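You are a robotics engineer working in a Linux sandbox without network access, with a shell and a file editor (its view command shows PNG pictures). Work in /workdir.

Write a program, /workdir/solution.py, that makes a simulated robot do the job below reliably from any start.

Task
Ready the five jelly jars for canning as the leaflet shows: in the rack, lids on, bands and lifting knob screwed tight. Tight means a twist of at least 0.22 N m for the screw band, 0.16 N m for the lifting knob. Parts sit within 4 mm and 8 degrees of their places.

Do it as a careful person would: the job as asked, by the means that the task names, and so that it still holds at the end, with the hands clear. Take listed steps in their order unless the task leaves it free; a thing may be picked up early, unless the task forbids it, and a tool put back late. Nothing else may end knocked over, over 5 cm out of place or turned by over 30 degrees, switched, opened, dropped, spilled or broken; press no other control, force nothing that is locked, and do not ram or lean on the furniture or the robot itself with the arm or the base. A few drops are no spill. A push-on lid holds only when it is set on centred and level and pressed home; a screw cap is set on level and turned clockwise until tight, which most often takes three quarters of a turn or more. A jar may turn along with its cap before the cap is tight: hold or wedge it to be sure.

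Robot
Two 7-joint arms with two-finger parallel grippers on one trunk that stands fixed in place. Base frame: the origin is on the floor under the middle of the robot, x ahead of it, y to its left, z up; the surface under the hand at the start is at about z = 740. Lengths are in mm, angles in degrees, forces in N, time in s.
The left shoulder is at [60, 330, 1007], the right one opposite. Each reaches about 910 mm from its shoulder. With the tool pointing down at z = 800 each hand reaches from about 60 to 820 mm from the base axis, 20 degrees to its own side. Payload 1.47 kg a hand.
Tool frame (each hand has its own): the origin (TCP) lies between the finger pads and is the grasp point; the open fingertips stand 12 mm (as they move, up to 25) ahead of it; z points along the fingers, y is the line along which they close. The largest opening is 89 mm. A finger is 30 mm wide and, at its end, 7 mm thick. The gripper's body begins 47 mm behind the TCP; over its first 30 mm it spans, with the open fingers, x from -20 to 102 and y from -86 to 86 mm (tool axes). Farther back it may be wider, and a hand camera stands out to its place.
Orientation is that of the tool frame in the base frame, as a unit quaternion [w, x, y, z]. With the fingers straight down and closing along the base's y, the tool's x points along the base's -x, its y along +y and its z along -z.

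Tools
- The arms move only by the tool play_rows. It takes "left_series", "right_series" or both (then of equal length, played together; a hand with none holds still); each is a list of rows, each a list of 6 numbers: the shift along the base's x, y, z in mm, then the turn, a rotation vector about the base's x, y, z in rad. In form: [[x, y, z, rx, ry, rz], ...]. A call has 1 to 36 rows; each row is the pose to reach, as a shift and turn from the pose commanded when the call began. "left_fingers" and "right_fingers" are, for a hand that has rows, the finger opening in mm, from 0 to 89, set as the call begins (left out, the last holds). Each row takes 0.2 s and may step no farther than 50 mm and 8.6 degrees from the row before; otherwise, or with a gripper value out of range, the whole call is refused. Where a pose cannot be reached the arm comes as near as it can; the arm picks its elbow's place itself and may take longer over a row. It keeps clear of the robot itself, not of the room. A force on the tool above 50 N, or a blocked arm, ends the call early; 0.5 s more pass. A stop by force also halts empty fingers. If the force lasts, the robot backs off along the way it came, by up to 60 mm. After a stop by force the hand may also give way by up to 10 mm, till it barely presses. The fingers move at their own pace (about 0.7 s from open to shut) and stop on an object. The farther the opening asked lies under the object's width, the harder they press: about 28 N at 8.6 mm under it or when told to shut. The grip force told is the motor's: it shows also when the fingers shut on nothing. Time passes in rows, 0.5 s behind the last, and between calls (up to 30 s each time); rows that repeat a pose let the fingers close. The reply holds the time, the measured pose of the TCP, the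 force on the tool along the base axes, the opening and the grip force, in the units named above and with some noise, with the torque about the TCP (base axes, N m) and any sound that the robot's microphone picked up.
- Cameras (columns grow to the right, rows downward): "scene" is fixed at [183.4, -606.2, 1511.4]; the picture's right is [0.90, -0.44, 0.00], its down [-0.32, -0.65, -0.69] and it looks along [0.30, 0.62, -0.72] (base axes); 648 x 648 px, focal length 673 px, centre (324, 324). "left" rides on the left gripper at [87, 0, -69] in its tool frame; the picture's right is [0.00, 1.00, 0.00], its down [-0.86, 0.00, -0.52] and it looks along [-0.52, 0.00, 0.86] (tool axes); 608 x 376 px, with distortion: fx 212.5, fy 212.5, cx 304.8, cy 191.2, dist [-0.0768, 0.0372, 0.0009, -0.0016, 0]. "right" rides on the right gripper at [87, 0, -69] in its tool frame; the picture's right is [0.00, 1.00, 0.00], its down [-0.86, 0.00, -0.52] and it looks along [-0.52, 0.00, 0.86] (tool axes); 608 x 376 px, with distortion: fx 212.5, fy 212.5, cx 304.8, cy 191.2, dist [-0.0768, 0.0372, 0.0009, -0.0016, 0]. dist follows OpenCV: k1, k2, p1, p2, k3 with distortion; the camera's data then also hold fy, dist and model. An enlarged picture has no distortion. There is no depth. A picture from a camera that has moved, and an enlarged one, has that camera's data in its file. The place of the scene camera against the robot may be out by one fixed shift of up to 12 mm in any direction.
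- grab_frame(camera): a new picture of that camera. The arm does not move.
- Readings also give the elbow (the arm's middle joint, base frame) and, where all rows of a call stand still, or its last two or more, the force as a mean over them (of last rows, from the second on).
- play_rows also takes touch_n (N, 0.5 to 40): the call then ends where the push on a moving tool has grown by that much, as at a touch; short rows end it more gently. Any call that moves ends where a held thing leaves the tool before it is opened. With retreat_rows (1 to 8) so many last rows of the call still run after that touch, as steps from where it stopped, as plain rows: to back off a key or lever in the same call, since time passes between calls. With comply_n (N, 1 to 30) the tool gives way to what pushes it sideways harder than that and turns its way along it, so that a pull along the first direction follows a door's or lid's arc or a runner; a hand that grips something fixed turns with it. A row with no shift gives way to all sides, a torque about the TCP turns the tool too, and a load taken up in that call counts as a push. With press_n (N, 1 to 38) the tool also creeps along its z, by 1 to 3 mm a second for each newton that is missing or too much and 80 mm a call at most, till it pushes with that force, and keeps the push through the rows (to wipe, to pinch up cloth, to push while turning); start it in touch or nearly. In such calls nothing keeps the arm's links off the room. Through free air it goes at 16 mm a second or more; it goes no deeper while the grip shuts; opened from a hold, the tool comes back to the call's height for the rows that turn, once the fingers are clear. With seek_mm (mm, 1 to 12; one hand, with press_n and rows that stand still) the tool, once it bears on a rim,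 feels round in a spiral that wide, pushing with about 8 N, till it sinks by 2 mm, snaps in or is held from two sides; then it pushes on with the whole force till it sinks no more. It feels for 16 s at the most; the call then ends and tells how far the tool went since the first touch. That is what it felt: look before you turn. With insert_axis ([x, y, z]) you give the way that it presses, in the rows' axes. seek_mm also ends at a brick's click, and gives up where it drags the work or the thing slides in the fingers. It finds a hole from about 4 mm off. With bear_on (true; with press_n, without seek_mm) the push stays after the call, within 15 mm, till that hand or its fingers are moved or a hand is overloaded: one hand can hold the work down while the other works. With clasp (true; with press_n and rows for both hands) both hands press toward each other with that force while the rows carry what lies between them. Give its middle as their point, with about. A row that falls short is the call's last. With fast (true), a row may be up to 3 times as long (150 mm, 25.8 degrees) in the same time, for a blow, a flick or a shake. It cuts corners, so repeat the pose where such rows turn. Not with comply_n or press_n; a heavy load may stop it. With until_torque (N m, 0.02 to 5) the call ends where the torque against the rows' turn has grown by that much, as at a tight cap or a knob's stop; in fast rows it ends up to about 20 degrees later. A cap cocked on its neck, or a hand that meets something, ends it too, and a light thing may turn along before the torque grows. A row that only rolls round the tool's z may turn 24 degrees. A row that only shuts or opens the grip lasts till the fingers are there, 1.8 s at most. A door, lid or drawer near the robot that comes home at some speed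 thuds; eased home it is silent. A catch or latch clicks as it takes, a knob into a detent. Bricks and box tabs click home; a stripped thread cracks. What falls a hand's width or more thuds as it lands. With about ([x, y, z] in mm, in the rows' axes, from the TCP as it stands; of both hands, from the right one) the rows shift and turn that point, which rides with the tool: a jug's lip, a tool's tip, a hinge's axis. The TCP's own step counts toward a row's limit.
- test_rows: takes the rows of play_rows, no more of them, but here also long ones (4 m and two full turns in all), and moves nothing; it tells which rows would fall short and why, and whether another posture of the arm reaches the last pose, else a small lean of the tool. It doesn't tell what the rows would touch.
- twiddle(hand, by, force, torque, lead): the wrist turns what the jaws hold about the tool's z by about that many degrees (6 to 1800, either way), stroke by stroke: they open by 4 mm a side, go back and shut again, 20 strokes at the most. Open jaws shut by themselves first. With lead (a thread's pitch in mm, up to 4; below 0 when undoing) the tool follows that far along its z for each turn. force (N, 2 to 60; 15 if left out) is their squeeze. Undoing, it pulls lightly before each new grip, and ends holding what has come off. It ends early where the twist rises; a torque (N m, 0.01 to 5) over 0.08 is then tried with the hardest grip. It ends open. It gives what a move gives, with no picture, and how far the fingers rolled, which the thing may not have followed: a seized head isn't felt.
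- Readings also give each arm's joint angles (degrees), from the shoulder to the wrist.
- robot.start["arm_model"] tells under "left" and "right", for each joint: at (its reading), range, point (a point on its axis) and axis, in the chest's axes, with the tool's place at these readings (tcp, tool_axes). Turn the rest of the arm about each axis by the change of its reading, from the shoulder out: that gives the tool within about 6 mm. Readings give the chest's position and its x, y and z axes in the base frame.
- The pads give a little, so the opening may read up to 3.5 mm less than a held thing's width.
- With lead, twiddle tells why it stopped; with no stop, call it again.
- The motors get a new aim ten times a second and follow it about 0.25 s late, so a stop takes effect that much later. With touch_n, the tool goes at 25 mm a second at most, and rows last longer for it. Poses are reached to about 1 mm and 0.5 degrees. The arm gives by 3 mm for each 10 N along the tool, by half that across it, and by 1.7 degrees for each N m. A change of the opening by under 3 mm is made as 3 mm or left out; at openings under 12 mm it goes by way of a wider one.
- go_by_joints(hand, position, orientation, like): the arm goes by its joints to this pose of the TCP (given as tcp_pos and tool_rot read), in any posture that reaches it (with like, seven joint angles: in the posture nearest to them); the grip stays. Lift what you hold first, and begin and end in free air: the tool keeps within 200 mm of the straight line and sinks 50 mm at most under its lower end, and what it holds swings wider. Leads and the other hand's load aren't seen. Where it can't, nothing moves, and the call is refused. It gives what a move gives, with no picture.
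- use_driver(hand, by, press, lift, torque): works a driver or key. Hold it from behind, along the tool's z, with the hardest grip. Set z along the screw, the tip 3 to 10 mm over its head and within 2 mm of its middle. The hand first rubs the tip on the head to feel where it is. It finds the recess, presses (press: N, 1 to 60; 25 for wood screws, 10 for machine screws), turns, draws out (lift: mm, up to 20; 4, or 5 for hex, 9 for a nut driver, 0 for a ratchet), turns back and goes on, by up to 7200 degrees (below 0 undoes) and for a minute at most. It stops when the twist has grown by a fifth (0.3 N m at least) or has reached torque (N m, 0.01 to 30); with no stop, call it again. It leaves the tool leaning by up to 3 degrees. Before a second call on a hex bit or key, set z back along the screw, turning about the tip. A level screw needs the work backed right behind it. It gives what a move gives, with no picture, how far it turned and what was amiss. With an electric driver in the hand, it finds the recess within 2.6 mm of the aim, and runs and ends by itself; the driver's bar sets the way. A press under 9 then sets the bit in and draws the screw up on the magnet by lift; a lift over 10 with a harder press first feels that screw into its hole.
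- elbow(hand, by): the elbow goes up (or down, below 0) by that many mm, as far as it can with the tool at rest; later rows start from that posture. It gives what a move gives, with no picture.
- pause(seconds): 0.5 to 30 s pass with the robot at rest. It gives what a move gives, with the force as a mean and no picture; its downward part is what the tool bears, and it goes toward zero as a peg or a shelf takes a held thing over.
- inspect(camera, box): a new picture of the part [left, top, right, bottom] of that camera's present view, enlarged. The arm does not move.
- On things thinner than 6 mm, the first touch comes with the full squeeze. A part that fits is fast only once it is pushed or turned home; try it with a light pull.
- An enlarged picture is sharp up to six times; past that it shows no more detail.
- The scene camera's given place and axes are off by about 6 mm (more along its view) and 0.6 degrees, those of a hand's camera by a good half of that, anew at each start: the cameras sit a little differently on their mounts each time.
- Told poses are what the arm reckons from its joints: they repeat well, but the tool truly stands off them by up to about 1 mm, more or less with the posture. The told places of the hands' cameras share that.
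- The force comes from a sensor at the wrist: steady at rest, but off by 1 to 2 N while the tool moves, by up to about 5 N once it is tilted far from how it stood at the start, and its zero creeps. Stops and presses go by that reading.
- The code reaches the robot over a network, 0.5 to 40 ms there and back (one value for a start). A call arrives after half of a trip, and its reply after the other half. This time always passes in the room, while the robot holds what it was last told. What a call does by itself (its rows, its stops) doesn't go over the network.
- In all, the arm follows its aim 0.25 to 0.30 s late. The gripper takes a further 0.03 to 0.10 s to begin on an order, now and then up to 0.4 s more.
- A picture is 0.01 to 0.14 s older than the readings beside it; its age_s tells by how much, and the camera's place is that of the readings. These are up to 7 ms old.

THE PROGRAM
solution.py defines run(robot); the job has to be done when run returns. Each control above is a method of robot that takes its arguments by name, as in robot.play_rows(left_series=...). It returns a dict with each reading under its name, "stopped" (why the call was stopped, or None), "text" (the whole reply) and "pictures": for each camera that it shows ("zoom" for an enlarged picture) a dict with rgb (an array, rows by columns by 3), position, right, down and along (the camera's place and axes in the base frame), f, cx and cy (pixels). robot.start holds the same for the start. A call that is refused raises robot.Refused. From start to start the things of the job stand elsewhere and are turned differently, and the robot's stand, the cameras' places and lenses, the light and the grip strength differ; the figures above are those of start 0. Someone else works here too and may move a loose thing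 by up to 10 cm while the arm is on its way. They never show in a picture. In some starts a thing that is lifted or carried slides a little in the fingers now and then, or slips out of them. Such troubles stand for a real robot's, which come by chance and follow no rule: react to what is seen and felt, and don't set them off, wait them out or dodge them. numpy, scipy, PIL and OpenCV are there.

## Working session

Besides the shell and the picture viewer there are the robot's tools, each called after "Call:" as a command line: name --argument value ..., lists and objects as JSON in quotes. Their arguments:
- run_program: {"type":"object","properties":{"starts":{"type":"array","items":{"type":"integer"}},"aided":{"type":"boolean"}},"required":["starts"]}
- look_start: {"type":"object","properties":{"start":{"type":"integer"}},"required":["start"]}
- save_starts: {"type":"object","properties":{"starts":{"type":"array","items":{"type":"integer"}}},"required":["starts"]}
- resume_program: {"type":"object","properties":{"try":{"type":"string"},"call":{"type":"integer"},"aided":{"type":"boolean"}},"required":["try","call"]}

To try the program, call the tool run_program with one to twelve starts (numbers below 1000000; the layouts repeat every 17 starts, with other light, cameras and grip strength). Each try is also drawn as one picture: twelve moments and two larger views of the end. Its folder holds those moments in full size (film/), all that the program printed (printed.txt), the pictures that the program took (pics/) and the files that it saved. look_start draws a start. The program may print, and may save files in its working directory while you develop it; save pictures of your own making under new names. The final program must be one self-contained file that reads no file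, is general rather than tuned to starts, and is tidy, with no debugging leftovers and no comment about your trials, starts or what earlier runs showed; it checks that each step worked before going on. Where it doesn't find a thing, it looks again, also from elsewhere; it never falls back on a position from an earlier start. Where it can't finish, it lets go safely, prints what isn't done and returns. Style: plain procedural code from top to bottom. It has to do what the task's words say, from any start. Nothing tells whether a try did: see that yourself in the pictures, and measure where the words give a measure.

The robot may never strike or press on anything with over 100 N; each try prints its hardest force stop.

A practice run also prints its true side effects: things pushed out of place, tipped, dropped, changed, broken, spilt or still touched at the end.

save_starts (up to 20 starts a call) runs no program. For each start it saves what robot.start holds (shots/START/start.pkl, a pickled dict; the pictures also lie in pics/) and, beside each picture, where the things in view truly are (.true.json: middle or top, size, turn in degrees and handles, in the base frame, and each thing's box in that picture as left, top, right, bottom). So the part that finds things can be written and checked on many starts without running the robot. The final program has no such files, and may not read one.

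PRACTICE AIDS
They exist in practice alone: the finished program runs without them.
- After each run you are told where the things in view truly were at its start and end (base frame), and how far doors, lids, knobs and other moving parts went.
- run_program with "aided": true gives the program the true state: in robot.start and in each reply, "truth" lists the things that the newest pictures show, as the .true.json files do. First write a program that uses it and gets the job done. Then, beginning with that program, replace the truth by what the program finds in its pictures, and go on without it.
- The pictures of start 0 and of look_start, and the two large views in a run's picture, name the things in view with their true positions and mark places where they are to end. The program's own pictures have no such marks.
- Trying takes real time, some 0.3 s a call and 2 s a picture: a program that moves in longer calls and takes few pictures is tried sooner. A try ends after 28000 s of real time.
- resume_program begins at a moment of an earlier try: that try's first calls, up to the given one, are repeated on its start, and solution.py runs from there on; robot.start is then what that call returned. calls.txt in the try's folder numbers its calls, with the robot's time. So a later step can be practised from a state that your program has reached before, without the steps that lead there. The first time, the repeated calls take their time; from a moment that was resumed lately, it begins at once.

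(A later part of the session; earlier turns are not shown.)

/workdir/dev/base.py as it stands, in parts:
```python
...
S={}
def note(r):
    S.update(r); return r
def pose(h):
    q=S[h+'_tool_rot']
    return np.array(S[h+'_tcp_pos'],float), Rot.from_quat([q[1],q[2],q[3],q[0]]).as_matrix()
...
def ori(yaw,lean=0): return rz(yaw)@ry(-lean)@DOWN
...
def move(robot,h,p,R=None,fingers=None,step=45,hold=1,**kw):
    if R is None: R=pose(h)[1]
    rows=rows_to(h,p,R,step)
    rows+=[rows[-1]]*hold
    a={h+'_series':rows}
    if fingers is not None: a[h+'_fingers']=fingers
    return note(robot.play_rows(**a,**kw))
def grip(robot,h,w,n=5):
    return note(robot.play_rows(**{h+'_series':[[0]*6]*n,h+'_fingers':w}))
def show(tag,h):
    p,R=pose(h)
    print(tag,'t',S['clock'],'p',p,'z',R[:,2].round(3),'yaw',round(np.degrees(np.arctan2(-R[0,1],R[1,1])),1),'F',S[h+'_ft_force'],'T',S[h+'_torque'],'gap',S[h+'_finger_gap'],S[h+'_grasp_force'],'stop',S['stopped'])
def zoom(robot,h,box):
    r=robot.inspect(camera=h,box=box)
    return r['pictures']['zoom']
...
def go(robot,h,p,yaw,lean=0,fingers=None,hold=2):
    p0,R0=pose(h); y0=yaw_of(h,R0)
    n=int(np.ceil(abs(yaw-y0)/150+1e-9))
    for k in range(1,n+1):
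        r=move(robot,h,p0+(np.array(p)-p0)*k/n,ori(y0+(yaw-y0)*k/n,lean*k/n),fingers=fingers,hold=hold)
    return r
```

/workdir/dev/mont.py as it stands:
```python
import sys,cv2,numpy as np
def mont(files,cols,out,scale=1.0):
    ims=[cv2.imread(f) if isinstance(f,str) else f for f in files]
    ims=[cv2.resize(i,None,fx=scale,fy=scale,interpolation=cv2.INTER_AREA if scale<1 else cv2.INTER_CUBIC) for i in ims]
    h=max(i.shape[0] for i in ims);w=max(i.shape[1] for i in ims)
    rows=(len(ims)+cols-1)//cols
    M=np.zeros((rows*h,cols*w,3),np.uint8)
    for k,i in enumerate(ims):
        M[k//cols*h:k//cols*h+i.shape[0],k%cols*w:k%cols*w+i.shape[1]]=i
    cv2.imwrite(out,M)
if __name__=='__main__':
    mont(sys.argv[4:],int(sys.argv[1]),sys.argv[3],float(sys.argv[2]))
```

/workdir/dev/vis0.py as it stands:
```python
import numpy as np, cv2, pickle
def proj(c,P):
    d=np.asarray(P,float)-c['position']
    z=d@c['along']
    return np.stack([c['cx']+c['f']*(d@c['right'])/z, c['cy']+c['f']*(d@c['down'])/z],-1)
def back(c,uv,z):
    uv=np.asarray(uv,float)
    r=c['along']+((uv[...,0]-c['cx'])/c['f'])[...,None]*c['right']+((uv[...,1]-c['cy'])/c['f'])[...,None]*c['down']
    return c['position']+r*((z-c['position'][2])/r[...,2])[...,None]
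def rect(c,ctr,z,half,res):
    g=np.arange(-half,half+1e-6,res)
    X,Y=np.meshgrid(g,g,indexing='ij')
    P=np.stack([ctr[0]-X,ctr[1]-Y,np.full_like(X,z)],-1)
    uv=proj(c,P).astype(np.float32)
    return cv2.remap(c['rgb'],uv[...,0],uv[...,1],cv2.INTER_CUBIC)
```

Call:
run_program --starts '[4]'

```text
start 4: the program ran to its end; ended at 67 s after 50 calls; force stops 0; side effects: none; picture: runs/005_start4/film.png
truly, at the start (base frame, mm): canner rack middle [560.0, 40.0, 799.0], turned -90.0 degrees; plum jelly jar middle [530.0, 398.0, 783.0], turned -90.0 degrees; flat jar lid middle [547.0, -146.0, 763.0], turned -100.0 degrees; plum jelly jar middle [530.0, 310.0, 783.0], turned -90.0 degrees; flat jar lid middle [531.0, -233.0, 763.0], turned -100.0 degrees; plum jelly jar middle [541.0, 492.0, 776.0], turned -43.0 degrees; flat jar lid middle [515.0, -319.0, 763.0], turned -100.0 degrees; plum jelly jar middle [420.0, 337.0, 783.0], turned 50.0 degrees; flat jar lid middle [633.0, -162.0, 763.0], turned -100.0 degrees; plum jelly jar middle [649.0, 200.0, 783.0], turned 153.0 degrees; flat jar lid middle [617.0, -249.0, 763.0], turned -100.0 degrees; screw band middle [406.0, -23.0, 748.0], turned -179.0 degrees; screw band middle [385.0, -206.0, 752.0], turned 46.0 degrees; screw band middle [588.0, -367.0, 755.0], turned 77.0 degrees; screw band middle [554.0, 212.0, 755.0], turned -60.0 degrees; screw band middle [674.0, 350.0, 752.0], turned 51.0 degrees
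truly, at the end (base frame, mm): canner rack middle [560.0, 40.0, 799.0], turned -90.0 degrees; plum jelly jar middle [530.0, 398.0, 783.0], turned -90.0 degrees; flat jar lid middle [547.0, -146.0, 763.0], turned -100.0 degrees; plum jelly jar middle [530.0, 310.0, 783.0], turned -90.0 degrees; flat jar lid middle [531.0, -233.0, 763.0], turned -100.0 degrees; plum jelly jar middle [541.0, 492.0, 776.0], turned -43.0 degrees; flat jar lid middle [515.0, -319.0, 763.0], turned -100.0 degrees; plum jelly jar middle [420.0, 337.0, 783.0], turned 50.0 degrees; flat jar lid middle [633.0, -162.0, 763.0], turned -100.0 degrees; plum jelly jar middle [649.0, 200.0, 783.0], turned 153.0 degrees; flat jar lid middle [617.0, -249.0, 763.0], turned -100.0 degrees; screw band middle [406.0, -23.0, 748.0], turned -179.0 degrees; screw band middle [385.0, -206.0, 752.0], turned 46.0 degrees; screw band middle [588.0, -367.0, 755.0], turned 77.0 degrees; screw band middle [554.0, 212.0, 755.0], turned -60.0 degrees; screw band middle [674.0, 350.0, 752.0], turned 51.0 degrees
1] T [-0.04, 0.01, -0.01] gap 89.0 0.1 stop None
[43.2, 31.8, -9.0, 79.9, 5.1, 68.5, -126.7] [210.0, -200.0, 1229.0]
-90 a t 43.9 p [560.4  40.3 929.8] z [ 0.001  0.001 -1.   ] yaw -90.2 F [0.0, 0.0, -0.2] T [0.0, -0.01, 0.0] gap 89.0 0.1 stop None
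-90 b t 44.9 p [560.4  40.3 929.9] z [ 0.001  0.001 -1.   ] yaw -90.2 F [0.0, 0.1, -0.2] T [-0.02, 0.0, 0.0] gap 89.0 0.0 stop None
[51.6, 33.4, -20.9, 79.2, 12.0, 69.6, -60.1] [200.2, -183.0, 1224.9]
-160 a t 47.7 p [559.8  39.4 930. ] z [-0.007  0.003 -1.   ] yaw -160.0 F [0.1, 0.3, -0.2] T [-0.04, 0.02, 0.0] gap 89.0 0.1 stop None
-160 b t 48.7 p [559.8  39.3 930.1] z [-0.007  0.003 -1.   ] yaw -160.0 F [0.1, 0.3, -0.3] T [-0.05, 0.01, 0.0] gap 89.0 0.1 stop None
[59.3, 35.7, -32.4, 78.8, 19.6, 71.3, 5.4] [190.0, -167.0, 1218.9]
-230 a t 51.5 p [560.2  39.9 929.5] z [-0.001 -0.002 -1.   ] yaw 129.9 F [0.1, 0.3, -0.1] T [-0.04, 0.01, 0.0] gap 89.0 0.0 stop None
-230 b t 52.6 p [560.3  39.8 929.7] z [-0.001 -0.002 -1.   ] yaw 129.9 F [0.2, 0.3, -0.1] T [-0.04, 0.02, 0.0] gap 89.0 0.0 stop None
[66.9, 39.5, -44.4, 78.2, 27.5, 73.4, 71.3] [178.1, -146.0, 1208.9]
-290 a t 55.2 p [559.9  40.3 930.4] z [-0.001  0.002 -1.   ] yaw 70.0 F [0.1, 0.0, -0.3] T [-0.01, 0.01, 0.0] gap 89.0 0.0 stop None
-290 b t 56.2 p [559.9  40.3 930.4] z [-0.001  0.002 -1.   ] yaw 70.0 F [0.2, 0.2, -0.2] T [-0.04, 0.02, 0.0] gap 89.0 0.0 stop None
[72.1, 43.6, -54.2, 77.7, 35.3, 76.2, 127.4] [169.0, -129.1, 1198.1]
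-160 a t 60.6 p [ 560.3   40.  1020. ] z [ 0.004  0.003 -1.   ] yaw -159.9 F [0.2, 0.1, -0.2] T [-0.01, 0.02, -0.01] gap 89.0 0.0 stop None
-160 b t 61.6 p [ 560.3   40.  1019.9] z [ 0.004  0.003 -1.   ] yaw -160.0 F [0.0, 0.2, -0.1] T [-0.02, 0.0, -0.01] gap 89.0 0.0 stop None
[57.8, 34.6, -34.0, 65.7, 18.6, 84.6, 6.8] [193.0, -175.0, 1223.9]
-160 a t 63.2 p [499.8  40.3 899.5] z [-0.     0.002 -1.   ] yaw -160.0 F [0.2, 0.3, -0.1] T [-0.04, 0.02, 0.0] gap 89.0 0.0 stop None
-160 b t 64.2 p [500.   40.3 899.7] z [-0.     0.002 -1.   ] yaw -160.0 F [0.2, 0.3, -0.2] T [-0.05, 0.02, 0.0] gap 89.0 0.2 stop None
[67.2, 27.0, -32.5, 96.8, 16.2, 60.9, 9.4] [152.9, -182.0, 1248.1]
-160 a t 65.7 p [559.5 100.  930.1] z [-0.002 -0.    -1.   ] yaw -160.0 F [0.0, 0.3, -0.4] T [-0.05, -0.02, 0.0] gap 89.0 0.0 stop None
-160 b t 66.7 p [559.6  99.8 930.1] z [-0.002 -0.    -1.   ] yaw -160.0 F [-0.1, 0.3, -0.3] T [-0.05, -0.03, 0.0] gap 89.0 0.1 stop None
[57.3, 44.2, -28.5, 63.5, 20.0, 76.8, 11.2] [209.0, -144.1, 1185.0]
56.83182215690613
```

```bash
cd /workdir; d=$(ls -d runs/*|tail -1); echo $d; cat $d/printed.txt | cut -c1-130 | head -30
```

```text
runs/005_start4
20 a t 6.6 p [560.1  39.9 929.5] z [-0.     0.002 -1.   ] yaw 19.9 F [0.7, 0.5, 0.0] T [-0.09, 0.1, -0.01] gap 89.0 0.0 stop None
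20 b t 7.6 p [560.   39.8 929.7] z [-0.     0.002 -1.   ] yaw 19.9 F [0.4, 0.3, 0.2] T [-0.04, 0.07, -0.02] gap 89.0 0.0 stop None
[57.7, 26.1, -33.7, 93.2, 15.5, 65.5, -139.9] [173.9, 204.1, 1251.1]
90 a t 10.4 p [560.8  40.1 930.3] z [ 0.  0. -1.] yaw 89.8 F [0.2, 0.0, 0.3] T [0.01, 0.04, -0.01] gap 89.0 0.0 stop None
90 b t 11.4 p [560.7  40.1 930.3] z [-0.    -0.003 -1.   ] yaw 89.8 F [0.3, 0.2, 0.3] T [-0.02, 0.05, -0.01] gap 89.0 0.0 stop Non
[67.1, 30.0, -46.5, 92.6, 23.2, 67.5, -74.8] [164.0, 181.0, 1243.2]
160 a t 14.2 p [560.2  39.6 929.9] z [-0.    -0.002 -1.   ] yaw 160.1 F [0.4, 0.0, 0.4] T [0.0, 0.08, -0.01] gap 89.0 0.0 stop Non
160 b t 15.2 p [560.2  39.6 930. ] z [-0.    -0.002 -1.   ] yaw 160.1 F [0.4, 0.1, 0.2] T [-0.01, 0.08, -0.01] gap 89.0 0.0 stop N
[75.1, 35.9, -58.9, 92.0, 32.3, 70.7, -9.9] [152.9, 154.0, 1228.0]
230 a t 18.1 p [559.3  40.5 930.2] z [-0.003 -0.004 -1.   ] yaw -129.9 F [0.8, -0.1, 0.2] T [0.02, 0.15, -0.02] gap 89.0 0.2 stop 
230 b t 19.1 p [559.3  40.4 930.2] z [-0.003 -0.003 -1.   ] yaw -130.1 F [0.6, -0.1, 0.1] T [0.03, 0.12, -0.01] gap 89.0 0.0 stop 
[80.9, 43.9, -70.6, 91.2, 42.7, 75.9, 54.1] [143.1, 125.0, 1205.9]
290 a t 21.7 p [559.7  39.8 929.7] z [-0.002  0.001 -1.   ] yaw -69.8 F [0.2, 0.5, 0.1] T [-0.08, 0.04, -0.01] gap 89.0 0.0 stop N
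290 b t 22.7 p [559.8  39.8 929.8] z [-0.     0.003 -1.   ] yaw -69.9 F [0.1, 0.4, 0.3] T [-0.06, 0.03, -0.01] gap 89.0 0.1 stop N
[83.5, 52.0, -79.2, 90.1, 51.4, 81.5, 110.2] [137.9, 101.1, 1180.0]
160 a t 27.1 p [ 560.6   40.4 1019.8] z [-0.001  0.004 -1.   ] yaw 160.2 F [0.3, -0.1, 0.1] T [0.01, 0.06, 0.0] gap 89.0 0.0 stop 
160 b t 28.1 p [ 560.5   40.4 1019.8] z [-0.001  0.004 -1.   ] yaw 160.2 F [0.2, 0.1, 0.2] T [-0.01, 0.04, 0.0] gap 89.0 0.0 stop 
[73.2, 32.6, -60.7, 80.4, 28.0, 83.2, -6.6] [155.9, 170.8, 1239.9]
160 a t 29.7 p [499.9  39.5 900. ] z [-0.004  0.003 -1.   ] yaw 159.7 F [0.3, 0.5, 0.1] T [-0.07, 0.06, 0.0] gap 89.0 0.0 stop Non
160 b t 30.8 p [499.9  39.5 900. ] z [-0.004  0.003 -1.   ] yaw 159.9 F [0.6, 0.1, 0.2] T [-0.02, 0.1, 0.0] gap 89.0 0.1 stop None
[89.1, 29.4, -64.1, 108.2, 29.9, 61.7, -7.3] [109.9, 167.1, 1250.9]
160 a t 32.4 p [560.  100.6 930.3] z [ 0.005 -0.005 -1.   ] yaw 159.9 F [0.3, 0.0, 0.4] T [0.01, 0.05, -0.01] gap 89.0 0.0 stop No
160 b t 33.4 p [560.  100.5 930.4] z [ 0.006 -0.003 -1.   ] yaw 159.9 F [0.4, 0.1, 0.4] T [0.0, 0.07, -0.02] gap 89.0 0.2 stop Non
[76.2, 30.5, -62.5, 100.6, 29.5, 66.7, -15.1] [145.9, 176.0, 1246.8]
-20 a t 40.0 p [559.5  40.2 930.1] z [ 0.002  0.002 -1.   ] yaw -19.6 F [0.1, 0.1, -0.2] T [-0.03, 0.01, 0.0] gap 89.0 0.1 stop No
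-20 b t 41.1 p [559.6  40.2 929.8] z [ 0.002  0.002 -1.   ] yaw -19.7 F [0.1, 0.2, 0.1] T [-0.04, 0.01, -0.01] gap 89.0 0.1 stop N
[43.2, 31.8, -9.0, 79.9, 5.1, 68.5, -126.7] [210.0, -200.0, 1229.0]
-90 a t 43.9 p [560.4  40.3 929.8] z [ 0.001  0.001 -1.   ] yaw -90.2 F [0.0, 0.0, -0.2] T [0.0, -0.01, 0.0] gap 89.0 0.1 stop Non
-90 b t 44.9 p [560.4  40.3 929.9] z [ 0.001  0.001 -1.   ] yaw -90.2 F [0.0, 0.1, -0.2] T [-0.02, 0.0, 0.0] gap 89.0 0.0 stop Non
[51.6, 33.4, -20.9, 79.2, 12.0, 69.6, -60.1] [200.2, -183.0, 1224.9]
```

```bash
cd /workdir; cat > dev/ba.py <<'E'
import sys; sys.path.insert(0,'dev')
from vis0 import *; from mont import mont
from scipy import ndimage as ndi
from scipy.spatial.transform import Rotation as Rot
from scipy.optimize import least_squares
O=pickle.load(open('runs/005_start4/exp2.pkl','rb'))
CNT=[10,15,25,30,40]; RAD=np.array([16.2,32.5,52.8,71.1,89.4])*1.025
ring=np.concatenate([[k]*n for k,n in enumerate(CNT)]); ang=np.concatenate([np.pi+np.arange(n)*2*np.pi/n for n in CNT])
def model(rad,x,y,z,a): return np.stack([x+rad[ring]*np.cos(ang+a),y+rad[ring]*np.sin(ang+a),np.full(len(ang),z)],-1)
def dots(c):
    im=rect(c,(560,40),743,120,0.4)
    g=cv2.cvtColor(im,cv2.COLOR_RGB2GRAY).astype(np.float32)
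    bh=cv2.morphologyEx(g,cv2.MORPH_BLACKHAT,cv2.getStructuringElement(cv2.MORPH_ELLIPSE,(21,21)))
    lab,n=ndi.label(bh/(g+bh+1)>0.2); pts=[]
    for k,sl in enumerate(ndi.find_objects(lab)):
        h,w=sl[0].stop-sl[0].start,sl[1].stop-sl[1].start
        if 9<h<18 and 9<w<18:
            y,x=ndi.center_of_mass(bh,lab,k+1); pts.append((560-(y-300)*.4,40-(x-300)*.4,743))
    return np.array(pts)
obs=[]
for h,c,(p,R) in O:
    D=dots(c); M=model(RAD,560,40,743,0)
    best=max(((np.exp(-np.min(((D[:,None,:2]-(M[:,:2]-[560,40])*s-[560+dx,40+dy])**2).sum(-1),1)/2).sum(),dx,dy,s) for dx in range(-10,11) for dy in range(-10,11) for s in (.97,.985,1,1.015)))
    _,dx,dy,s=best
    d=np.sqrt(((D[:,None,:2]-(M[:,:2]-[560,40])*s-[560+dx,40+dy])**2).sum(-1)); k=d.min(1)<2.5
    obs.append((h,c,p,R,proj(c,D[k]),d.argmin(1)[k]))
    C=np.stack([c['right'],c['down'],c['along']],1)
    print(h,best[1:],k.sum(),len(D),(c['position']-p-R@[87,0,-69]).round(1),(R.T@c['along']).round(4))
N=np.array([[0,1,0],[-.856,0,-.5169],[-.5169,0,.856]]).T
for mode in ('told','tcp','mix'):
  for hand in ('left','right'):
    def cam(q,c,p,R):
        C=np.stack([c['right'],c['down'],c['along']],1)
        if mode=='told': pos=c['position']
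        elif mode=='tcp': pos=p+R@[87,0,-69];C=R@N
        else: pos=p+C@N.T@[87,0,-69]
        Rt=C@N.T
        C2=C@Rot.from_rotvec(q[3:6]).as_matrix()
        return dict(c,position=pos+Rt@q[:3],right=C2[:,0],down=C2[:,1],along=C2[:,2],f=c['f']*(1+q[6]))
    def res(q,split=False):
        M=model(q[11:16],*q[7:11]); out=[(proj(cam(q,c,p,R),M[i])-uv) for h,c,p,R,uv,i in obs if h==hand]
        return out if split else np.concatenate(out).ravel()
    r=least_squares(res,np.r_[np.zeros(7),560,40,743,0,RAD],loss='soft_l1',f_scale=.4,x_scale='jac')
    q=r.x; print(mode,hand,'t',q[:3].round(2),'r',np.degrees(q[3:6]).round(2),'f',q[6].round(4),q[7:11].round(2),q[11:].round(2),'rms',np.sqrt((r.fun**2).mean()).round(3))
    print('   ',[e.mean(0).round(2).tolist() for e in res(q,True)])
E
python3 dev/ba.py
```

```text
left (-3, -4, 0.97) 76 77 [-1.3  1.4  0. ] [-0.5172 -0.0014  0.8559]
left (4, -2, 0.97) 74 76 [-1.1  1.  -0.5] [-5.186e-01  7.000e-04  8.549e-01]
left (4, 6, 0.97) 79 83 [-1.2  1.3 -0.3] [-5.171e-01 -2.000e-04  8.558e-01]
left (-3, 8, 0.97) 73 75 [-0.9  1.4 -0.1] [-5.165e-01  8.000e-04  8.563e-01]
left (-7, 4, 0.985) 70 72 [-1.3  1.4 -0.3] [-5.183e-01 -5.000e-04  8.552e-01]
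left (4, 6, 0.985) 81 82 [-1.2  1.4 -0.2] [-5.157e-01 -2.000e-04  8.568e-01]
left (2, 6, 0.97) 59 59 [-1.2  1.3 -0.2] [-0.5155 -0.0011  0.8569]
left (4, 7, 0.97) 73 77 [-1.3  1.4 -0.4] [-5.152e-01  8.000e-04  8.570e-01]
right (5, -4, 1.015) 78 78 [ 1.3  0.4 -1.1] [-5.182e-01  4.000e-04  8.552e-01]
right (-2, -5, 1.015) 68 69 [ 1.2  0.3 -0.9] [-0.5187  0.0009  0.855 ]
right (-5, 2, 1.015) 74 75 [ 0.7  0.6 -0.9] [-5.162e-01  3.000e-04  8.565e-01]
right (1, 6, 1.015) 76 78 [ 1.1  1.  -0.5] [-5.153e-01  5.000e-04  8.570e-01]
right (6, 4, 1.015) 70 71 [ 1.3  0.8 -0.6] [-0.517  -0.0011  0.856 ]
right (-5, 2, 1.015) 75 76 [ 0.6  0.8 -0.9] [-0.5156  0.0012  0.8569]
right (-3, 2, 1.015) 56 56 [ 0.7  0.3 -0.6] [-0.5171  0.0015  0.8559]
right (-4, 0, 1.015) 74 77 [ 0.6  0.5 -0.7] [-0.5165  0.001   0.8562]
told left t [-0.56  3.34 41.33] r [-0.25  0.33  0.29] f 0.001 [ 5.5873e+02  4.2100e+01  6.9598e+02 -1.0000e-02] [16.57 33.26 54.07 72.84 91.59] rms 0.227
    [[-0.28, 0.11], [-0.02, 0.15], [0.17, 0.1], [-0.29, -0.02], [0.16, -0.33], [0.17, -0.0], [0.11, -0.0], [-0.04, -0.1]]
told right t [  1.46   2.65 -20.16] r [0.39 0.05 0.38] f 0.0006 [561.44  40.41 768.38   0.  ] [16.57 33.28 54.07 72.86 91.61] rms 0.147
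    [[-0.02, 0.16], [-0.03, -0.09], [0.12, 0.07], [0.06, 0.08], [0.04, -0.13], [0.04, -0.03], [-0.05, -0.17], [-0.14, 0.04]]
tcp left t [ -0.39   4.11 -43.66] r [-0.27  0.37 -0.5 ] f -0.0033 [5.5986e+02 4.0970e+01 7.8024e+02 1.0000e-02] [16.7  33.5  54.45 73.37 92.26] rms 0.272
    [[-0.4, 0.19], [-0.0, 0.37], [0.15, 0.24], [-0.0, -0.21], [-0.14, -0.44], [0.03, 0.02], [0.26, 0.01], [0.04, -0.24]]
tcp right t [ 0.14  3.13 -4.73] r [ 0.52 -0.1   0.53] f -0.0022 [560.05  40.02 754.1   -0.  ] [16.57 33.27 54.05 72.82 91.58] rms 0.149
    [[0.1, -0.08], [0.08, 0.26], [-0.09, -0.14], [0.06, -0.04], [-0.03, -0.05], [-0.06, -0.02], [-0.07, 0.04], [0.01, 0.07]]
mix left t [-0.23  3.56 16.9 ] r [-0.3   0.33  0.09] f 0.0006 [559.9   40.85 720.75  -0.  ] [16.58 33.28 54.09 72.88 91.64] rms 0.216
    [[-0.21, 0.23], [-0.07, 0.02], [0.13, 0.26], [-0.05, -0.17], [-0.04, -0.36], [0.13, 0.02], [0.11, 0.02], [0.0, -0.11]]
mix right t [  0.89   3.29 -19.53] r [ 0.44 -0.14  0.54] f -0.0 [560.26  39.87 768.42  -0.  ] [16.58 33.3  54.09 72.88 91.65] rms 0.118
    [[-0.0, -0.02], [0.11, -0.01], [-0.05, -0.0], [0.02, 0.07], [-0.03, -0.09], [-0.02, 0.03], [0.01, 0.01], [0.0, -0.01]]
```

```bash
cd /workdir; cat >> dev/ba.py <<'E'
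cams=[cam(q,c,p,R) for h,c,p,R,uv,i in obs if h=='right']
pickle.dump((cams,q),open('tmp/cams_r.pkl','wb'))
E
python3 dev/ba.py >/dev/null; python3 - <<'E'
import sys; sys.path.insert(0,'dev')
from vis0 import *; from mont import mont
from scipy import ndimage as ndi
cams,q=pickle.load(open('tmp/cams_r.pkl','rb'))
x,y,z=q[7:10]
G=[]
for c in cams:
    g=cv2.GaussianBlur(c['rgb'].astype(np.float32).mean(2),(0,0),.6); G.append(g)
t=np.linspace(0,2*np.pi,90,endpoint=False)
def prof(c,g,cx,cy,r,h):
    uv=proj(c,np.stack([cx+r*np.cos(t),cy+r*np.sin(t),np.full_like(t,z+h)],-1))
    return ndi.map_coordinates(g,[uv[:,1],uv[:,0]],order=1)
res=[]
for RC in np.arange(68,76,.5):
  for h in np.arange(16,30,1.):
    for r in np.arange(28,34,.5):
        s=0
        for c,g in zip(cams,G):
            for k in range(5):
                a=k*2*np.pi/5; cx,cy=x+RC*np.cos(a),y+RC*np.sin(a)
                s+=np.abs(prof(c,g,cx,cy,r+.4,h)-prof(c,g,cx,cy,r-.4,h)).mean()
        res.append((s/40,RC,h,r))
res.sort(reverse=True); print(np.array(res[:14]).round(2))
_,RC,h,r=res[0]
ims=[]
for c in cams[:3]:
    im=cv2.resize(c['rgb'][...,::-1],None,fx=3,fy=3,interpolation=cv2.INTER_CUBIC)
    def dr(cx,cy,r,h,col):
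        for u,v in proj(c,np.stack([cx+r*np.cos(t),cy+r*np.sin(t),np.full_like(t,z+h)],-1))[::3]: cv2.circle(im,(int(u*3+1.5),int(v*3+1.5)),1,col,-1)
    for k in range(5):
        a=k*2*np.pi/5; dr(x+RC*np.cos(a),y+RC*np.sin(a),r,h,(0,0,255))
    dr(x,y,108,0,(0,255,0)); dr(x,y,4,115,(0,255,0))
    ims.append(im[:800,500:1330])
mont(ims[:2],2,'tmp/a.png')
E
```

```text
[[25.37 73.   22.   31.  ]
 [24.55 73.   21.   31.  ]
 [23.14 73.5  21.   31.  ]
 [22.96 73.   23.   31.  ]
 [22.34 72.5  22.   31.  ]
 [21.89 72.5  23.   31.  ]
 [21.69 73.5  22.   31.  ]
 [21.56 73.5  20.   31.  ]
 [21.22 73.   20.   31.  ]
 [20.19 72.5  21.   31.  ]
 [20.17 73.   22.   31.5 ]
 [19.98 73.   21.   31.5 ]
 [19.85 73.   19.   29.  ]
 [19.81 71.5  20.   29.5 ]]
```

View /workdir/tmp/a.png

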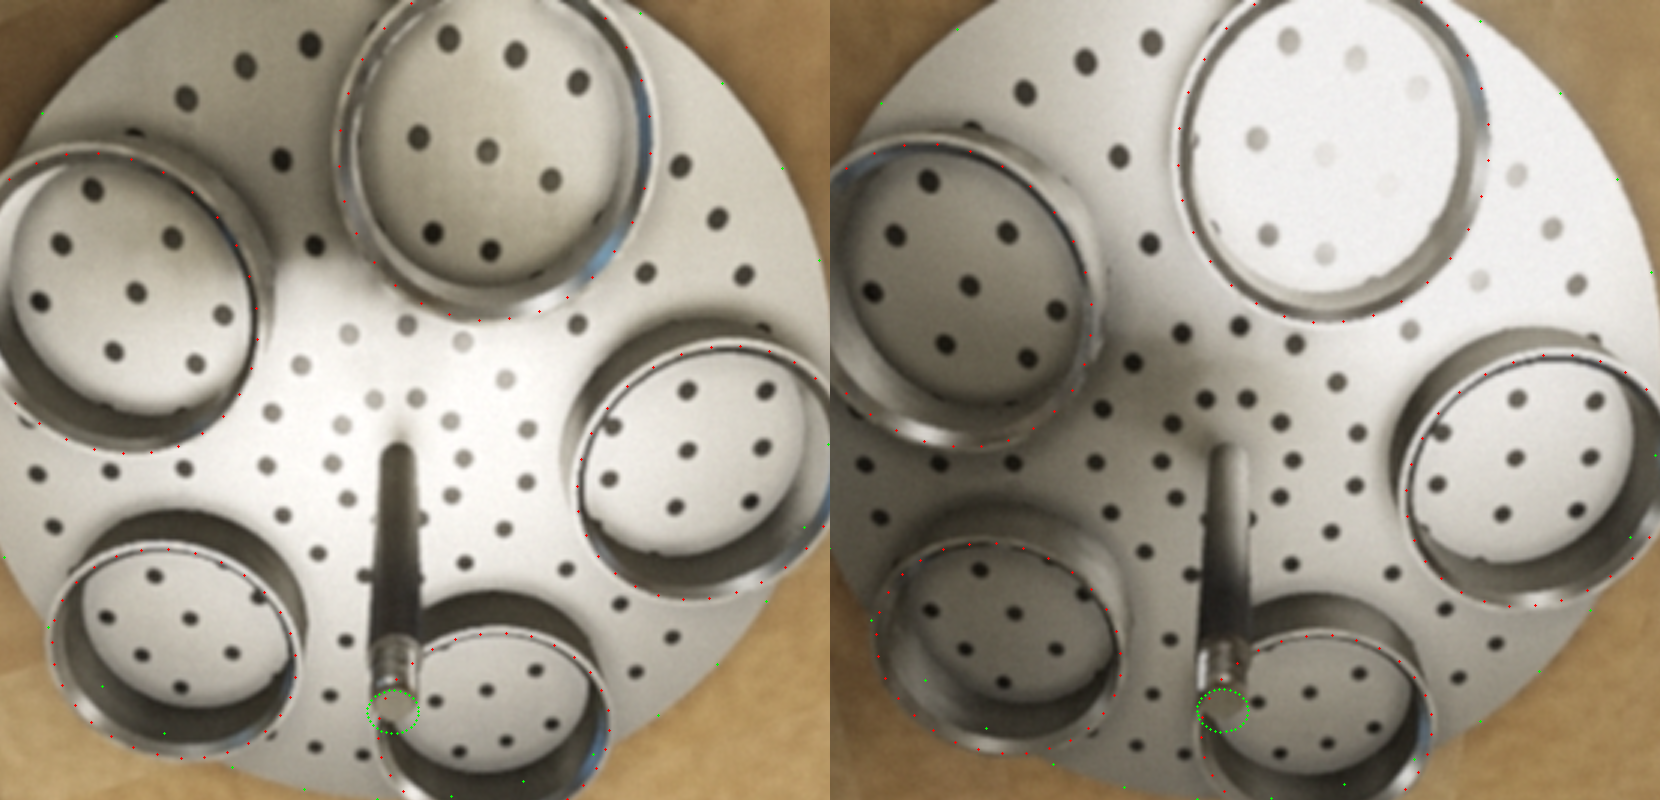

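```bash
cd /workdir; cat >> dev/base.py <<'E'
def touch(robot,h,d,f=4,step=2.5):
    d=np.array(d,float); n=int(min(36,np.ceil(np.linalg.norm(d)/step)))
    return note(robot.play_rows(**{h+'_series':[list(d*(k+1)/n)+[0,0,0] for k in range(n)]},touch_n=f))
def rel(robot,h,d,**kw):
    p,R=pose(h); return move(robot,h,p+np.array(d,float),R,**kw)
def truth(robot,cam,near,rad=60):
    r=robot.grab_frame(camera=cam)
    for t in r['truth']:
        if np.hypot(t['centre'][0]-near[0],t['centre'][1]-near[1])<rad: print('    ',t['name'],t['centre'],'yaw',t['yaw'],'tilt',t['tilt'],t['foot_top_z'])
def extra(r):
    L=[l for l in r['text'].split('\n') if not l.startswith(('left_','right_','chest','clock'))]
    if L: print('   >>',' | '.join(L))
E
cat dev/base.py - > solution.py <<'E'
def run(robot):
    note(robot.start)
    go(robot,'right',[420,-350,1000],-120)
    h='left'
    go(robot,h,[400,110,900],180)
    for g in (89,75,66,58,50,40,20,0):
        move(robot,h,[400,110,780],ori(180),fingers=g,hold=4)
        extra(touch(robot,h,[0,0,-40],3,1.5)); show('touch %d'%g,h)
    move(robot,h,[400,110,900],ori(180),fingers=89)
    go(robot,h,[530,310,900],180)
    move(robot,h,[530,310,810],ori(180),fingers=75)
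    extra(grip(robot,h,40)); show('jar grip',h)
    extra(rel(robot,h,[0,0,90],hold=3)); show('jar up',h)
    zoom(robot,h,[154,150,454,336])
    cup=np.array([560+73*np.cos(np.radians(144)),40+73*np.sin(np.radians(144))])
    go(robot,h,[*cup,900],280); 
    move(robot,h,[*cup,840],ori(280)); show('over',h); zoom(robot,h,[64,40,544,338])
    extra(touch(robot,h,[0,0,-45],6)); show('set',h)
    grip(robot,h,75); extra(rel(robot,h,[0,0,60])); truth(robot,h,cup)
    zoom(robot,h,[184,116,424,266])
    go(robot,h,[420,350,1000],180)
    h='right'
    go(robot,h,[547,-146,850],-180,fingers=66)
    move(robot,h,[547,-146,779],ori(-180),fingers=66)
    extra(grip(robot,h,47)); show('lid grip',h)
    extra(rel(robot,h,[0,0,110],hold=3)); show('lid up',h); zoom(robot,h,[184,150,424,300])
    go(robot,h,[*cup,890],-60)
    move(robot,h,[*cup,850],ori(-60)); zoom(robot,h,[184,150,424,300])
    extra(touch(robot,h,[0,0,-30],4,1.5)); show('lid set',h); truth(robot,h,cup)
    extra(grip(robot,h,66)); extra(rel(robot,h,[0,0,50])); truth(robot,h,cup); zoom(robot,h,[184,116,424,266])
    go(robot,h,[406,-23,900],-90,fingers=75)
    move(robot,h,[406,-23,763],ori(-90))
    extra(grip(robot,h,45)); show('band grip',h)
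    extra(rel(robot,h,[0,0,130],hold=3)); show('band up',h); zoom(robot,h,[184,150,424,300])
    go(robot,h,[*cup,890],-30)
    move(robot,h,[*cup,855],ori(-30)); zoom(robot,h,[184,150,424,300])
    extra(touch(robot,h,[0,0,-35],4,1.5)); show('band set',h); truth(robot,h,cup)
    zoom(robot,h,[184,150,424,300])
E
```

```text
(no output)
```

Call:
run_program --starts '[4]' --aided true

```text
start 4: the program ran to its end; ended at 107 s after 59 calls; force stops 0; side effects: jelly band0 is still touched; picture: runs/006_start4/film.png
truly, at the start (base frame, mm): canner rack middle [560.0, 40.0, 799.0], turned -90.0 degrees; plum jelly jar middle [530.0, 398.0, 783.0], turned -90.0 degrees; flat jar lid middle [547.0, -146.0, 763.0], turned -100.0 degrees; plum jelly jar middle [530.0, 310.0, 783.0], turned -90.0 degrees; flat jar lid middle [531.0, -233.0, 763.0], turned -100.0 degrees; plum jelly jar middle [541.0, 492.0, 776.0], turned -43.0 degrees; flat jar lid middle [515.0, -319.0, 763.0], turned -100.0 degrees; plum jelly jar middle [420.0, 337.0, 783.0], turned 50.0 degrees; flat jar lid middle [633.0, -162.0, 763.0], turned -100.0 degrees; plum jelly jar middle [649.0, 200.0, 783.0], turned 153.0 degrees; flat jar lid middle [617.0, -249.0, 763.0], turned -100.0 degrees; screw band middle [406.0, -23.0, 748.0], turned -179.0 degrees; screw band middle [385.0, -206.0, 752.0], turned 46.0 degrees; screw band middle [588.0, -367.0, 755.0], turned 77.0 degrees; screw band middle [554.0, 212.0, 755.0], turned -60.0 degrees; screw band middle [674.0, 350.0, 752.0], turned 51.0 degrees
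truly, at the end (base frame, mm): canner rack middle [560.0, 39.0, 800.0], turned -90.0 degrees; plum jelly jar middle [530.0, 398.0, 783.0], turned -90.0 degrees; flat jar lid middle [503.0, 80.0, 818.0], turned 17.0 degrees; plum jelly jar middle [502.0, 81.0, 782.0], turned 10.0 degrees; flat jar lid middle [531.0, -233.0, 763.0], turned -100.0 degrees; plum jelly jar middle [541.0, 492.0, 776.0], turned -43.0 degrees; flat jar lid middle [515.0, -319.0, 763.0], turned -100.0 degrees; plum jelly jar middle [420.0, 337.0, 783.0], turned 50.0 degrees; flat jar lid middle [633.0, -162.0, 763.0], turned -100.0 degrees; plum jelly jar middle [649.0, 200.0, 783.0], turned 153.0 degrees; flat jar lid middle [617.0, -249.0, 763.0], turned -100.0 degrees; screw band middle [501.0, 84.0, 828.0], turned -119.0 degrees; screw band middle [385.0, -206.0, 752.0], turned 46.0 degrees; screw band middle [588.0, -367.0, 755.0], turned 77.0 degrees; screw band middle [554.0, 212.0, 755.0], turned -60.0 degrees; screw band middle [674.0, 350.0, 752.0], turned 51.0 degrees
he tool's z of: [190.0, -230.0]
lid grip t 81.1 p [ 546.7 -146.3  779.5] z [ 0.006 -0.002 -1.   ] yaw 179.9 F [0.1, 0.2, 0.1] T [-0.04, 0.02, 0.0] gap 48.3 17.9 stop None
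   >> right joints allow a turn about the tool's z of: [160.0, -200.0]
lid up t 82.8 p [ 547.  -146.9  889.7] z [ 0.006 -0.002 -1.   ] yaw 179.9 F [0.0, 0.3, -0.4] T [-0.05, 0.0, 0.0] gap 48.3 17.5 stop None
   >> right joints allow a turn about the tool's z of: [280.0, -130.0] | stopped in row 11 (right hand): the force on the tool changed by as much as was asked; the commanded pose now lies on the row's line, as far along as the tool got
lid set t 90.8 p [500.5  83.2 838.8] z [ 0.002 -0.001 -1.   ] yaw -59.7 F [0.1, 0.5, 0.1] T [-0.04, -0.04, 0.0] gap 48.3 17.8 stop stopped in row 11 (right hand): the force on the tool changed by as much as was asked; the commanded pose now lies on the row's line, as far along as the tool got
     flat jar lid [501.0, 83.0, 823.0] yaw 20.0 tilt 0 [820.0, 826.0]
     plum jelly jar [502.0, 81.0, 782.0] yaw 10.0 tilt 0 [746.0, 818.0]
   >> right joints allow a turn about the tool's z of: [280.0, -130.0]
   >> right joints allow a turn about the tool's z of: [280.0, -110.0]
     flat jar lid [502.0, 80.0, 818.0] yaw 17.0 tilt 0 [815.0, 820.0]
     plum jelly jar [502.0, 81.0, 782.0] yaw 10.0 tilt 0 [746.0, 818.0]
   >> right joints allow a turn about the tool's z of: [260.0, -170.0]
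band grip t 98.9 p [405.7 -23.6 762.7] z [-0.004 -0.001 -1.   ] yaw -89.8 F [-0.2, 0.1, 0.2] T [-0.02, -0.04, 0.01] gap 57.6 28.1 stop None
   >> right joints allow a turn about the tool's z of: [220.0, -120.0]
band up t 100.7 p [406.1 -23.5 892.8] z [-0.004 -0.001 -1.   ] yaw -89.8 F [-0.1, 0.4, -0.4] T [-0.06, -0.03, 0.0] gap 57.6 28.4 stop None
   >> right joints allow a turn about the tool's z of: [310.0, -90.0] | stopped in row 12 (right hand): the force on the tool changed by as much as was asked; the commanded pose now lies on the row's line, as far along as the tool got
band set t 107.4 p [501.9  83.6 843. ] z [-0.003 -0.003 -1.   ] yaw -30.1 F [-0.2, 0.3, 0.3] T [-0.07, -0.03, 0.0] gap 57.6 28.0 stop stopped in row 12 (right hand): the force on the tool changed by as much as was asked; the commanded pose now lies on the row's line, as far along as the tool got
     flat jar lid [503.0, 80.0, 818.0] yaw 17.0 tilt 0 [815.0, 820.0]
     plum jelly jar [502.0, 81.0, 782.0] yaw 10.0 tilt 0 [746.0, 818.0]
     screw band [501.0, 84.0, 828.0] yaw -119.0 tilt 0 [820.0, 836.0]
```

```bash
cd /workdir; d=$(ls -d runs/*|tail -1); echo $d; cat $d/printed.txt | head -22; tail -2 $d/calls.txt; python3 dev/mont.py 3 1 tmp/a.png $d/pics/*zoom.png
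```

```text
runs/006_start4
   >> left joints allow a turn about the tool's z of: [250.0, -190.0] | stopped in row 21 (left hand): the force on the tool changed by as much as was asked; the commanded pose now lies on the row's line, as far along as the tool got
touch 89 t 17.4 p [399.7 109.7 752.2] z [ 0.004 -0.    -1.   ] yaw 179.9 F [0.3, -0.1, -0.1] T [0.03, 0.06, -0.01] gap 89.0 0.1 stop stopped in row 21 (left hand): the force on the tool changed by as much as was asked; the commanded pose now lies on the row's line, as far along as the tool got
   >> left joints allow a turn about the tool's z of: [250.0, -190.0] | stopped in row 18 (left hand): the force on the tool changed by as much as was asked; the commanded pose now lies on the row's line, as far along as the tool got
touch 75 t 23.1 p [400.  110.2 757.1] z [-0.002 -0.    -1.   ] yaw -179.7 F [0.1, 0.6, 1.0] T [-0.05, 0.05, 0.0] gap 75.2 0.2 stop stopped in row 18 (left hand): the force on the tool changed by as much as was asked; the commanded pose now lies on the row's line, as far along as the tool got
   >> left joints allow a turn about the tool's z of: [250.0, -150.0] | stopped in row 16 (left hand): the force on the tool changed by as much as was asked; the commanded pose now lies on the row's line, as far along as the tool got
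touch 66 t 28.3 p [400.3 109.9 759.6] z [-0.002  0.    -1.   ] yaw 179.9 F [0.5, 0.0, 0.6] T [0.0, 0.11, 0.0] gap 65.9 0.0 stop stopped in row 16 (left hand): the force on the tool changed by as much as was asked; the commanded pose now lies on the row's line, as far along as the tool got
   >> left joints allow a turn about the tool's z of: [250.0, -150.0] | stopped in row 15 (left hand): the force on the tool changed by as much as was asked; the commanded pose now lies on the row's line, as far along as the tool got
touch 58 t 33.4 p [399.9 109.7 761.3] z [ 0.002 -0.002 -1.   ] yaw 179.9 F [0.0, 0.1, 0.6] T [0.02, 0.03, -0.01] gap 57.9 0.4 stop stopped in row 15 (left hand): the force on the tool changed by as much as was asked; the commanded pose now lies on the row's line, as far along as the tool got
   >> left joints allow a turn about the tool's z of: [250.0, -150.0] | stopped in row 14 (left hand): the force on the tool changed by as much as was asked; the commanded pose now lies on the row's line, as far along as the tool got
touch 50 t 38.3 p [400.  110.5 762.8] z [ 0.002 -0.    -1.   ] yaw 179.9 F [0.1, -0.1, 0.6] T [0.02, 0.03, 0.0] gap 49.9 0.1 stop stopped in row 14 (left hand): the force on the tool changed by as much as was asked; the commanded pose now lies on the row's line, as far along as the tool got
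   >> left joints allow a turn about the tool's z of: [250.0, -150.0] | stopped in row 13 (left hand): the force on the tool changed by as much as was asked; the commanded pose now lies on the row's line, as far along as the tool got
touch 40 t 43.0 p [400.1 109.8 764.1] z [ 0. -0. -1.] yaw 179.9 F [0.4, 0.4, 0.3] T [-0.06, 0.08, 0.0] gap 40.0 0.0 stop stopped in row 13 (left hand): the force on the tool changed by as much as was asked; the commanded pose now lies on the row's line, as far along as the tool got
   >> left joints allow a turn about the tool's z of: [250.0, -150.0] | stopped in row 12 (left hand): the force on the tool changed by as much as was asked; the commanded pose now lies on the row's line, as far along as the tool got
touch 20 t 47.5 p [399.9 110.  765. ] z [-0.002 -0.    -1.   ] yaw -179.7 F [0.0, 0.3, 1.0] T [-0.04, 0.04, 0.0] gap 19.8 0.0 stop stopped in row 12 (left hand): the force on the tool changed by as much as was asked; the commanded pose now lies on the row's line, as far along as the tool got
   >> left joints allow a turn about the tool's z of: [250.0, -150.0] | stopped in row 13 (left hand): the force on the tool changed by as much as was asked; the commanded pose now lies on the row's line, as far along as the tool got
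touch 0 t 52.1 p [399.4 110.3 764.1] z [-0.002  0.002 -1.   ] yaw 179.9 F [-0.5, -0.2, 1.2] T [0.03, -0.04, 0.0] gap 0.0 21.3 stop stopped in row 13 (left hand): the force on the tool changed by as much as was asked; the commanded pose now lies on the row's line, as far along as the tool got
   >> left joints allow a turn about the tool's z of: [180.0, -210.0]
jar grip t 59.0 p [530.4 309.9 809.7] z [-0.002 -0.    -1.   ] yaw -180.0 F [0.4, 0.3, 1.0] T [-0.01, 0.06, -0.01] gap 54.7 27.7 stop None
   >> left joints allow a turn about the tool's z of: [170.0, -170.0]
jar up t 60.6 p [530.1 309.9 900. ] z [-0.004 -0.    -1.   ] yaw -180.0 F [0.2, -0.2, -1.9] T [0.03, 0.05, 0.0] gap 54.7 27.8 stop None
over t 65.3 p [501.2  82.6 839.3] z [ 0.003 -0.005 -1.   ] yaw -79.9 F [0.1, -0.5, -2.1] T [0.07, 0.02, -0.01] gap 54.7 27.9 stop None
   >> left joints allow a turn about the tool's z of: [340.0, -50.0] | stopped in row 15 (left hand): the force on the tool changed by as much as was asked; the commanded pose now lies on the row's line, as far along as the tool got
58 107.4 s grab_frame
59 107.5 s inspect
```

View /workdir/tmp/a.png

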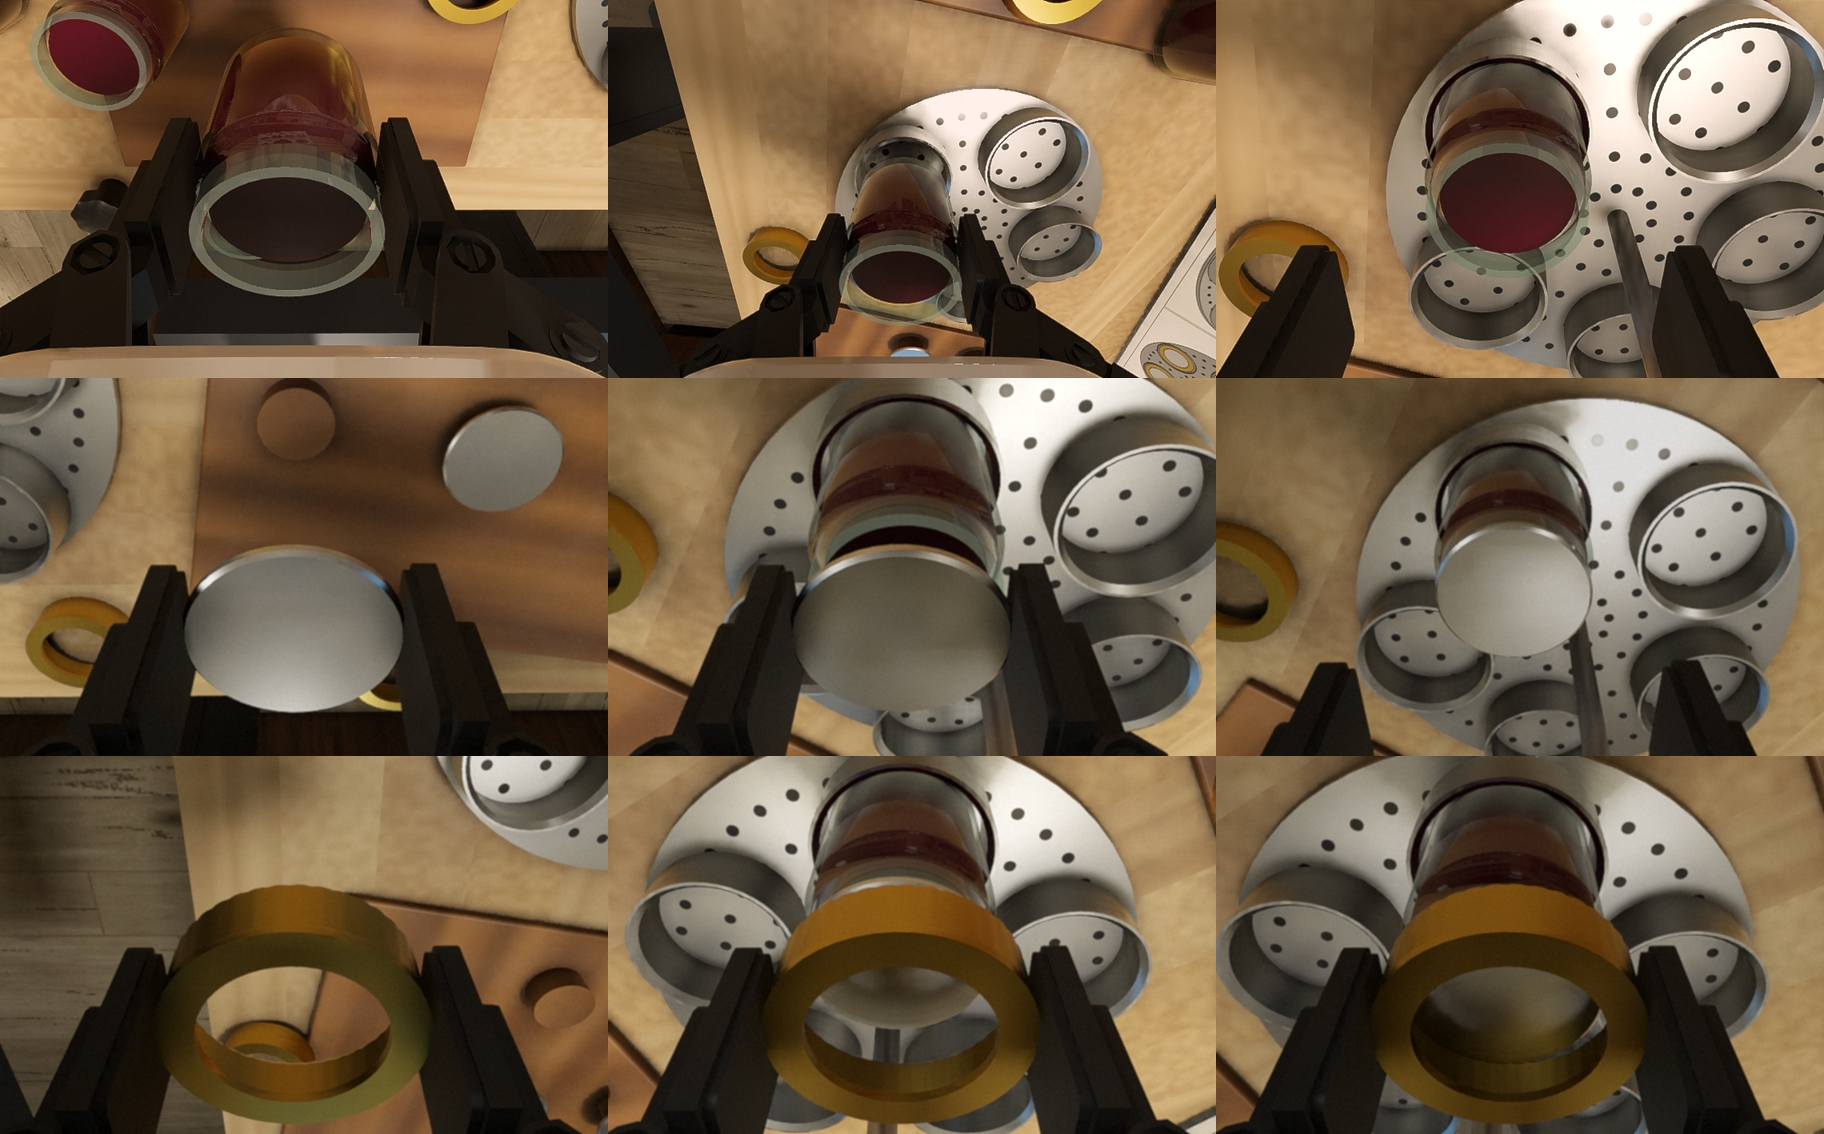

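```bash
cd /workdir; python3 - <<'E'
import re
s=open('dev/base.py').read()
s=s.replace("S[h+'_grasp_force'],'stop',S['stopped'])","S[h+'_grasp_force'],'stop',(S['stopped'] or '')[:90])")
s=s.replace("not l.startswith(('left_','right_','chest','clock'))]","not l.startswith(('left_','right_','chest','clock','stopped in')) and 'joints allow' not in l]")
open('dev/base.py','w').write(s)
E
sed -n 54,59p runs/006_start4/calls.txt
cat dev/base.py - > solution.py <<'E'
def run(robot):
    note(robot.start)
    h='right'; cup=(502,81)
    move(robot,h,[502.7,80.5,847],ori(-30),hold=3); show('a',h)
    extra(touch(robot,h,[0,0,-20],5,1)); show('band set',h); truth(robot,h,cup)
    for k in range(6):
        rows=[[0,0,0,0,0,-np.radians(10)*(j+1)] for j in range(6)]
        r=note(robot.play_rows(right_series=rows+[rows[-1]]*2,press_n=8,until_torque=0.35)); extra(r); show('turn',h); truth(robot,h,cup)
        if k==3:
            grip(robot,h,68); go(robot,h,pose(h)[0],-60); grip(robot,h,45)
E
```

```text
54 103.3 s play_rows
55 104.4 s play_rows
56 104.4 s inspect
57 107.4 s play_rows
58 107.4 s grab_frame
59 107.5 s inspect
```

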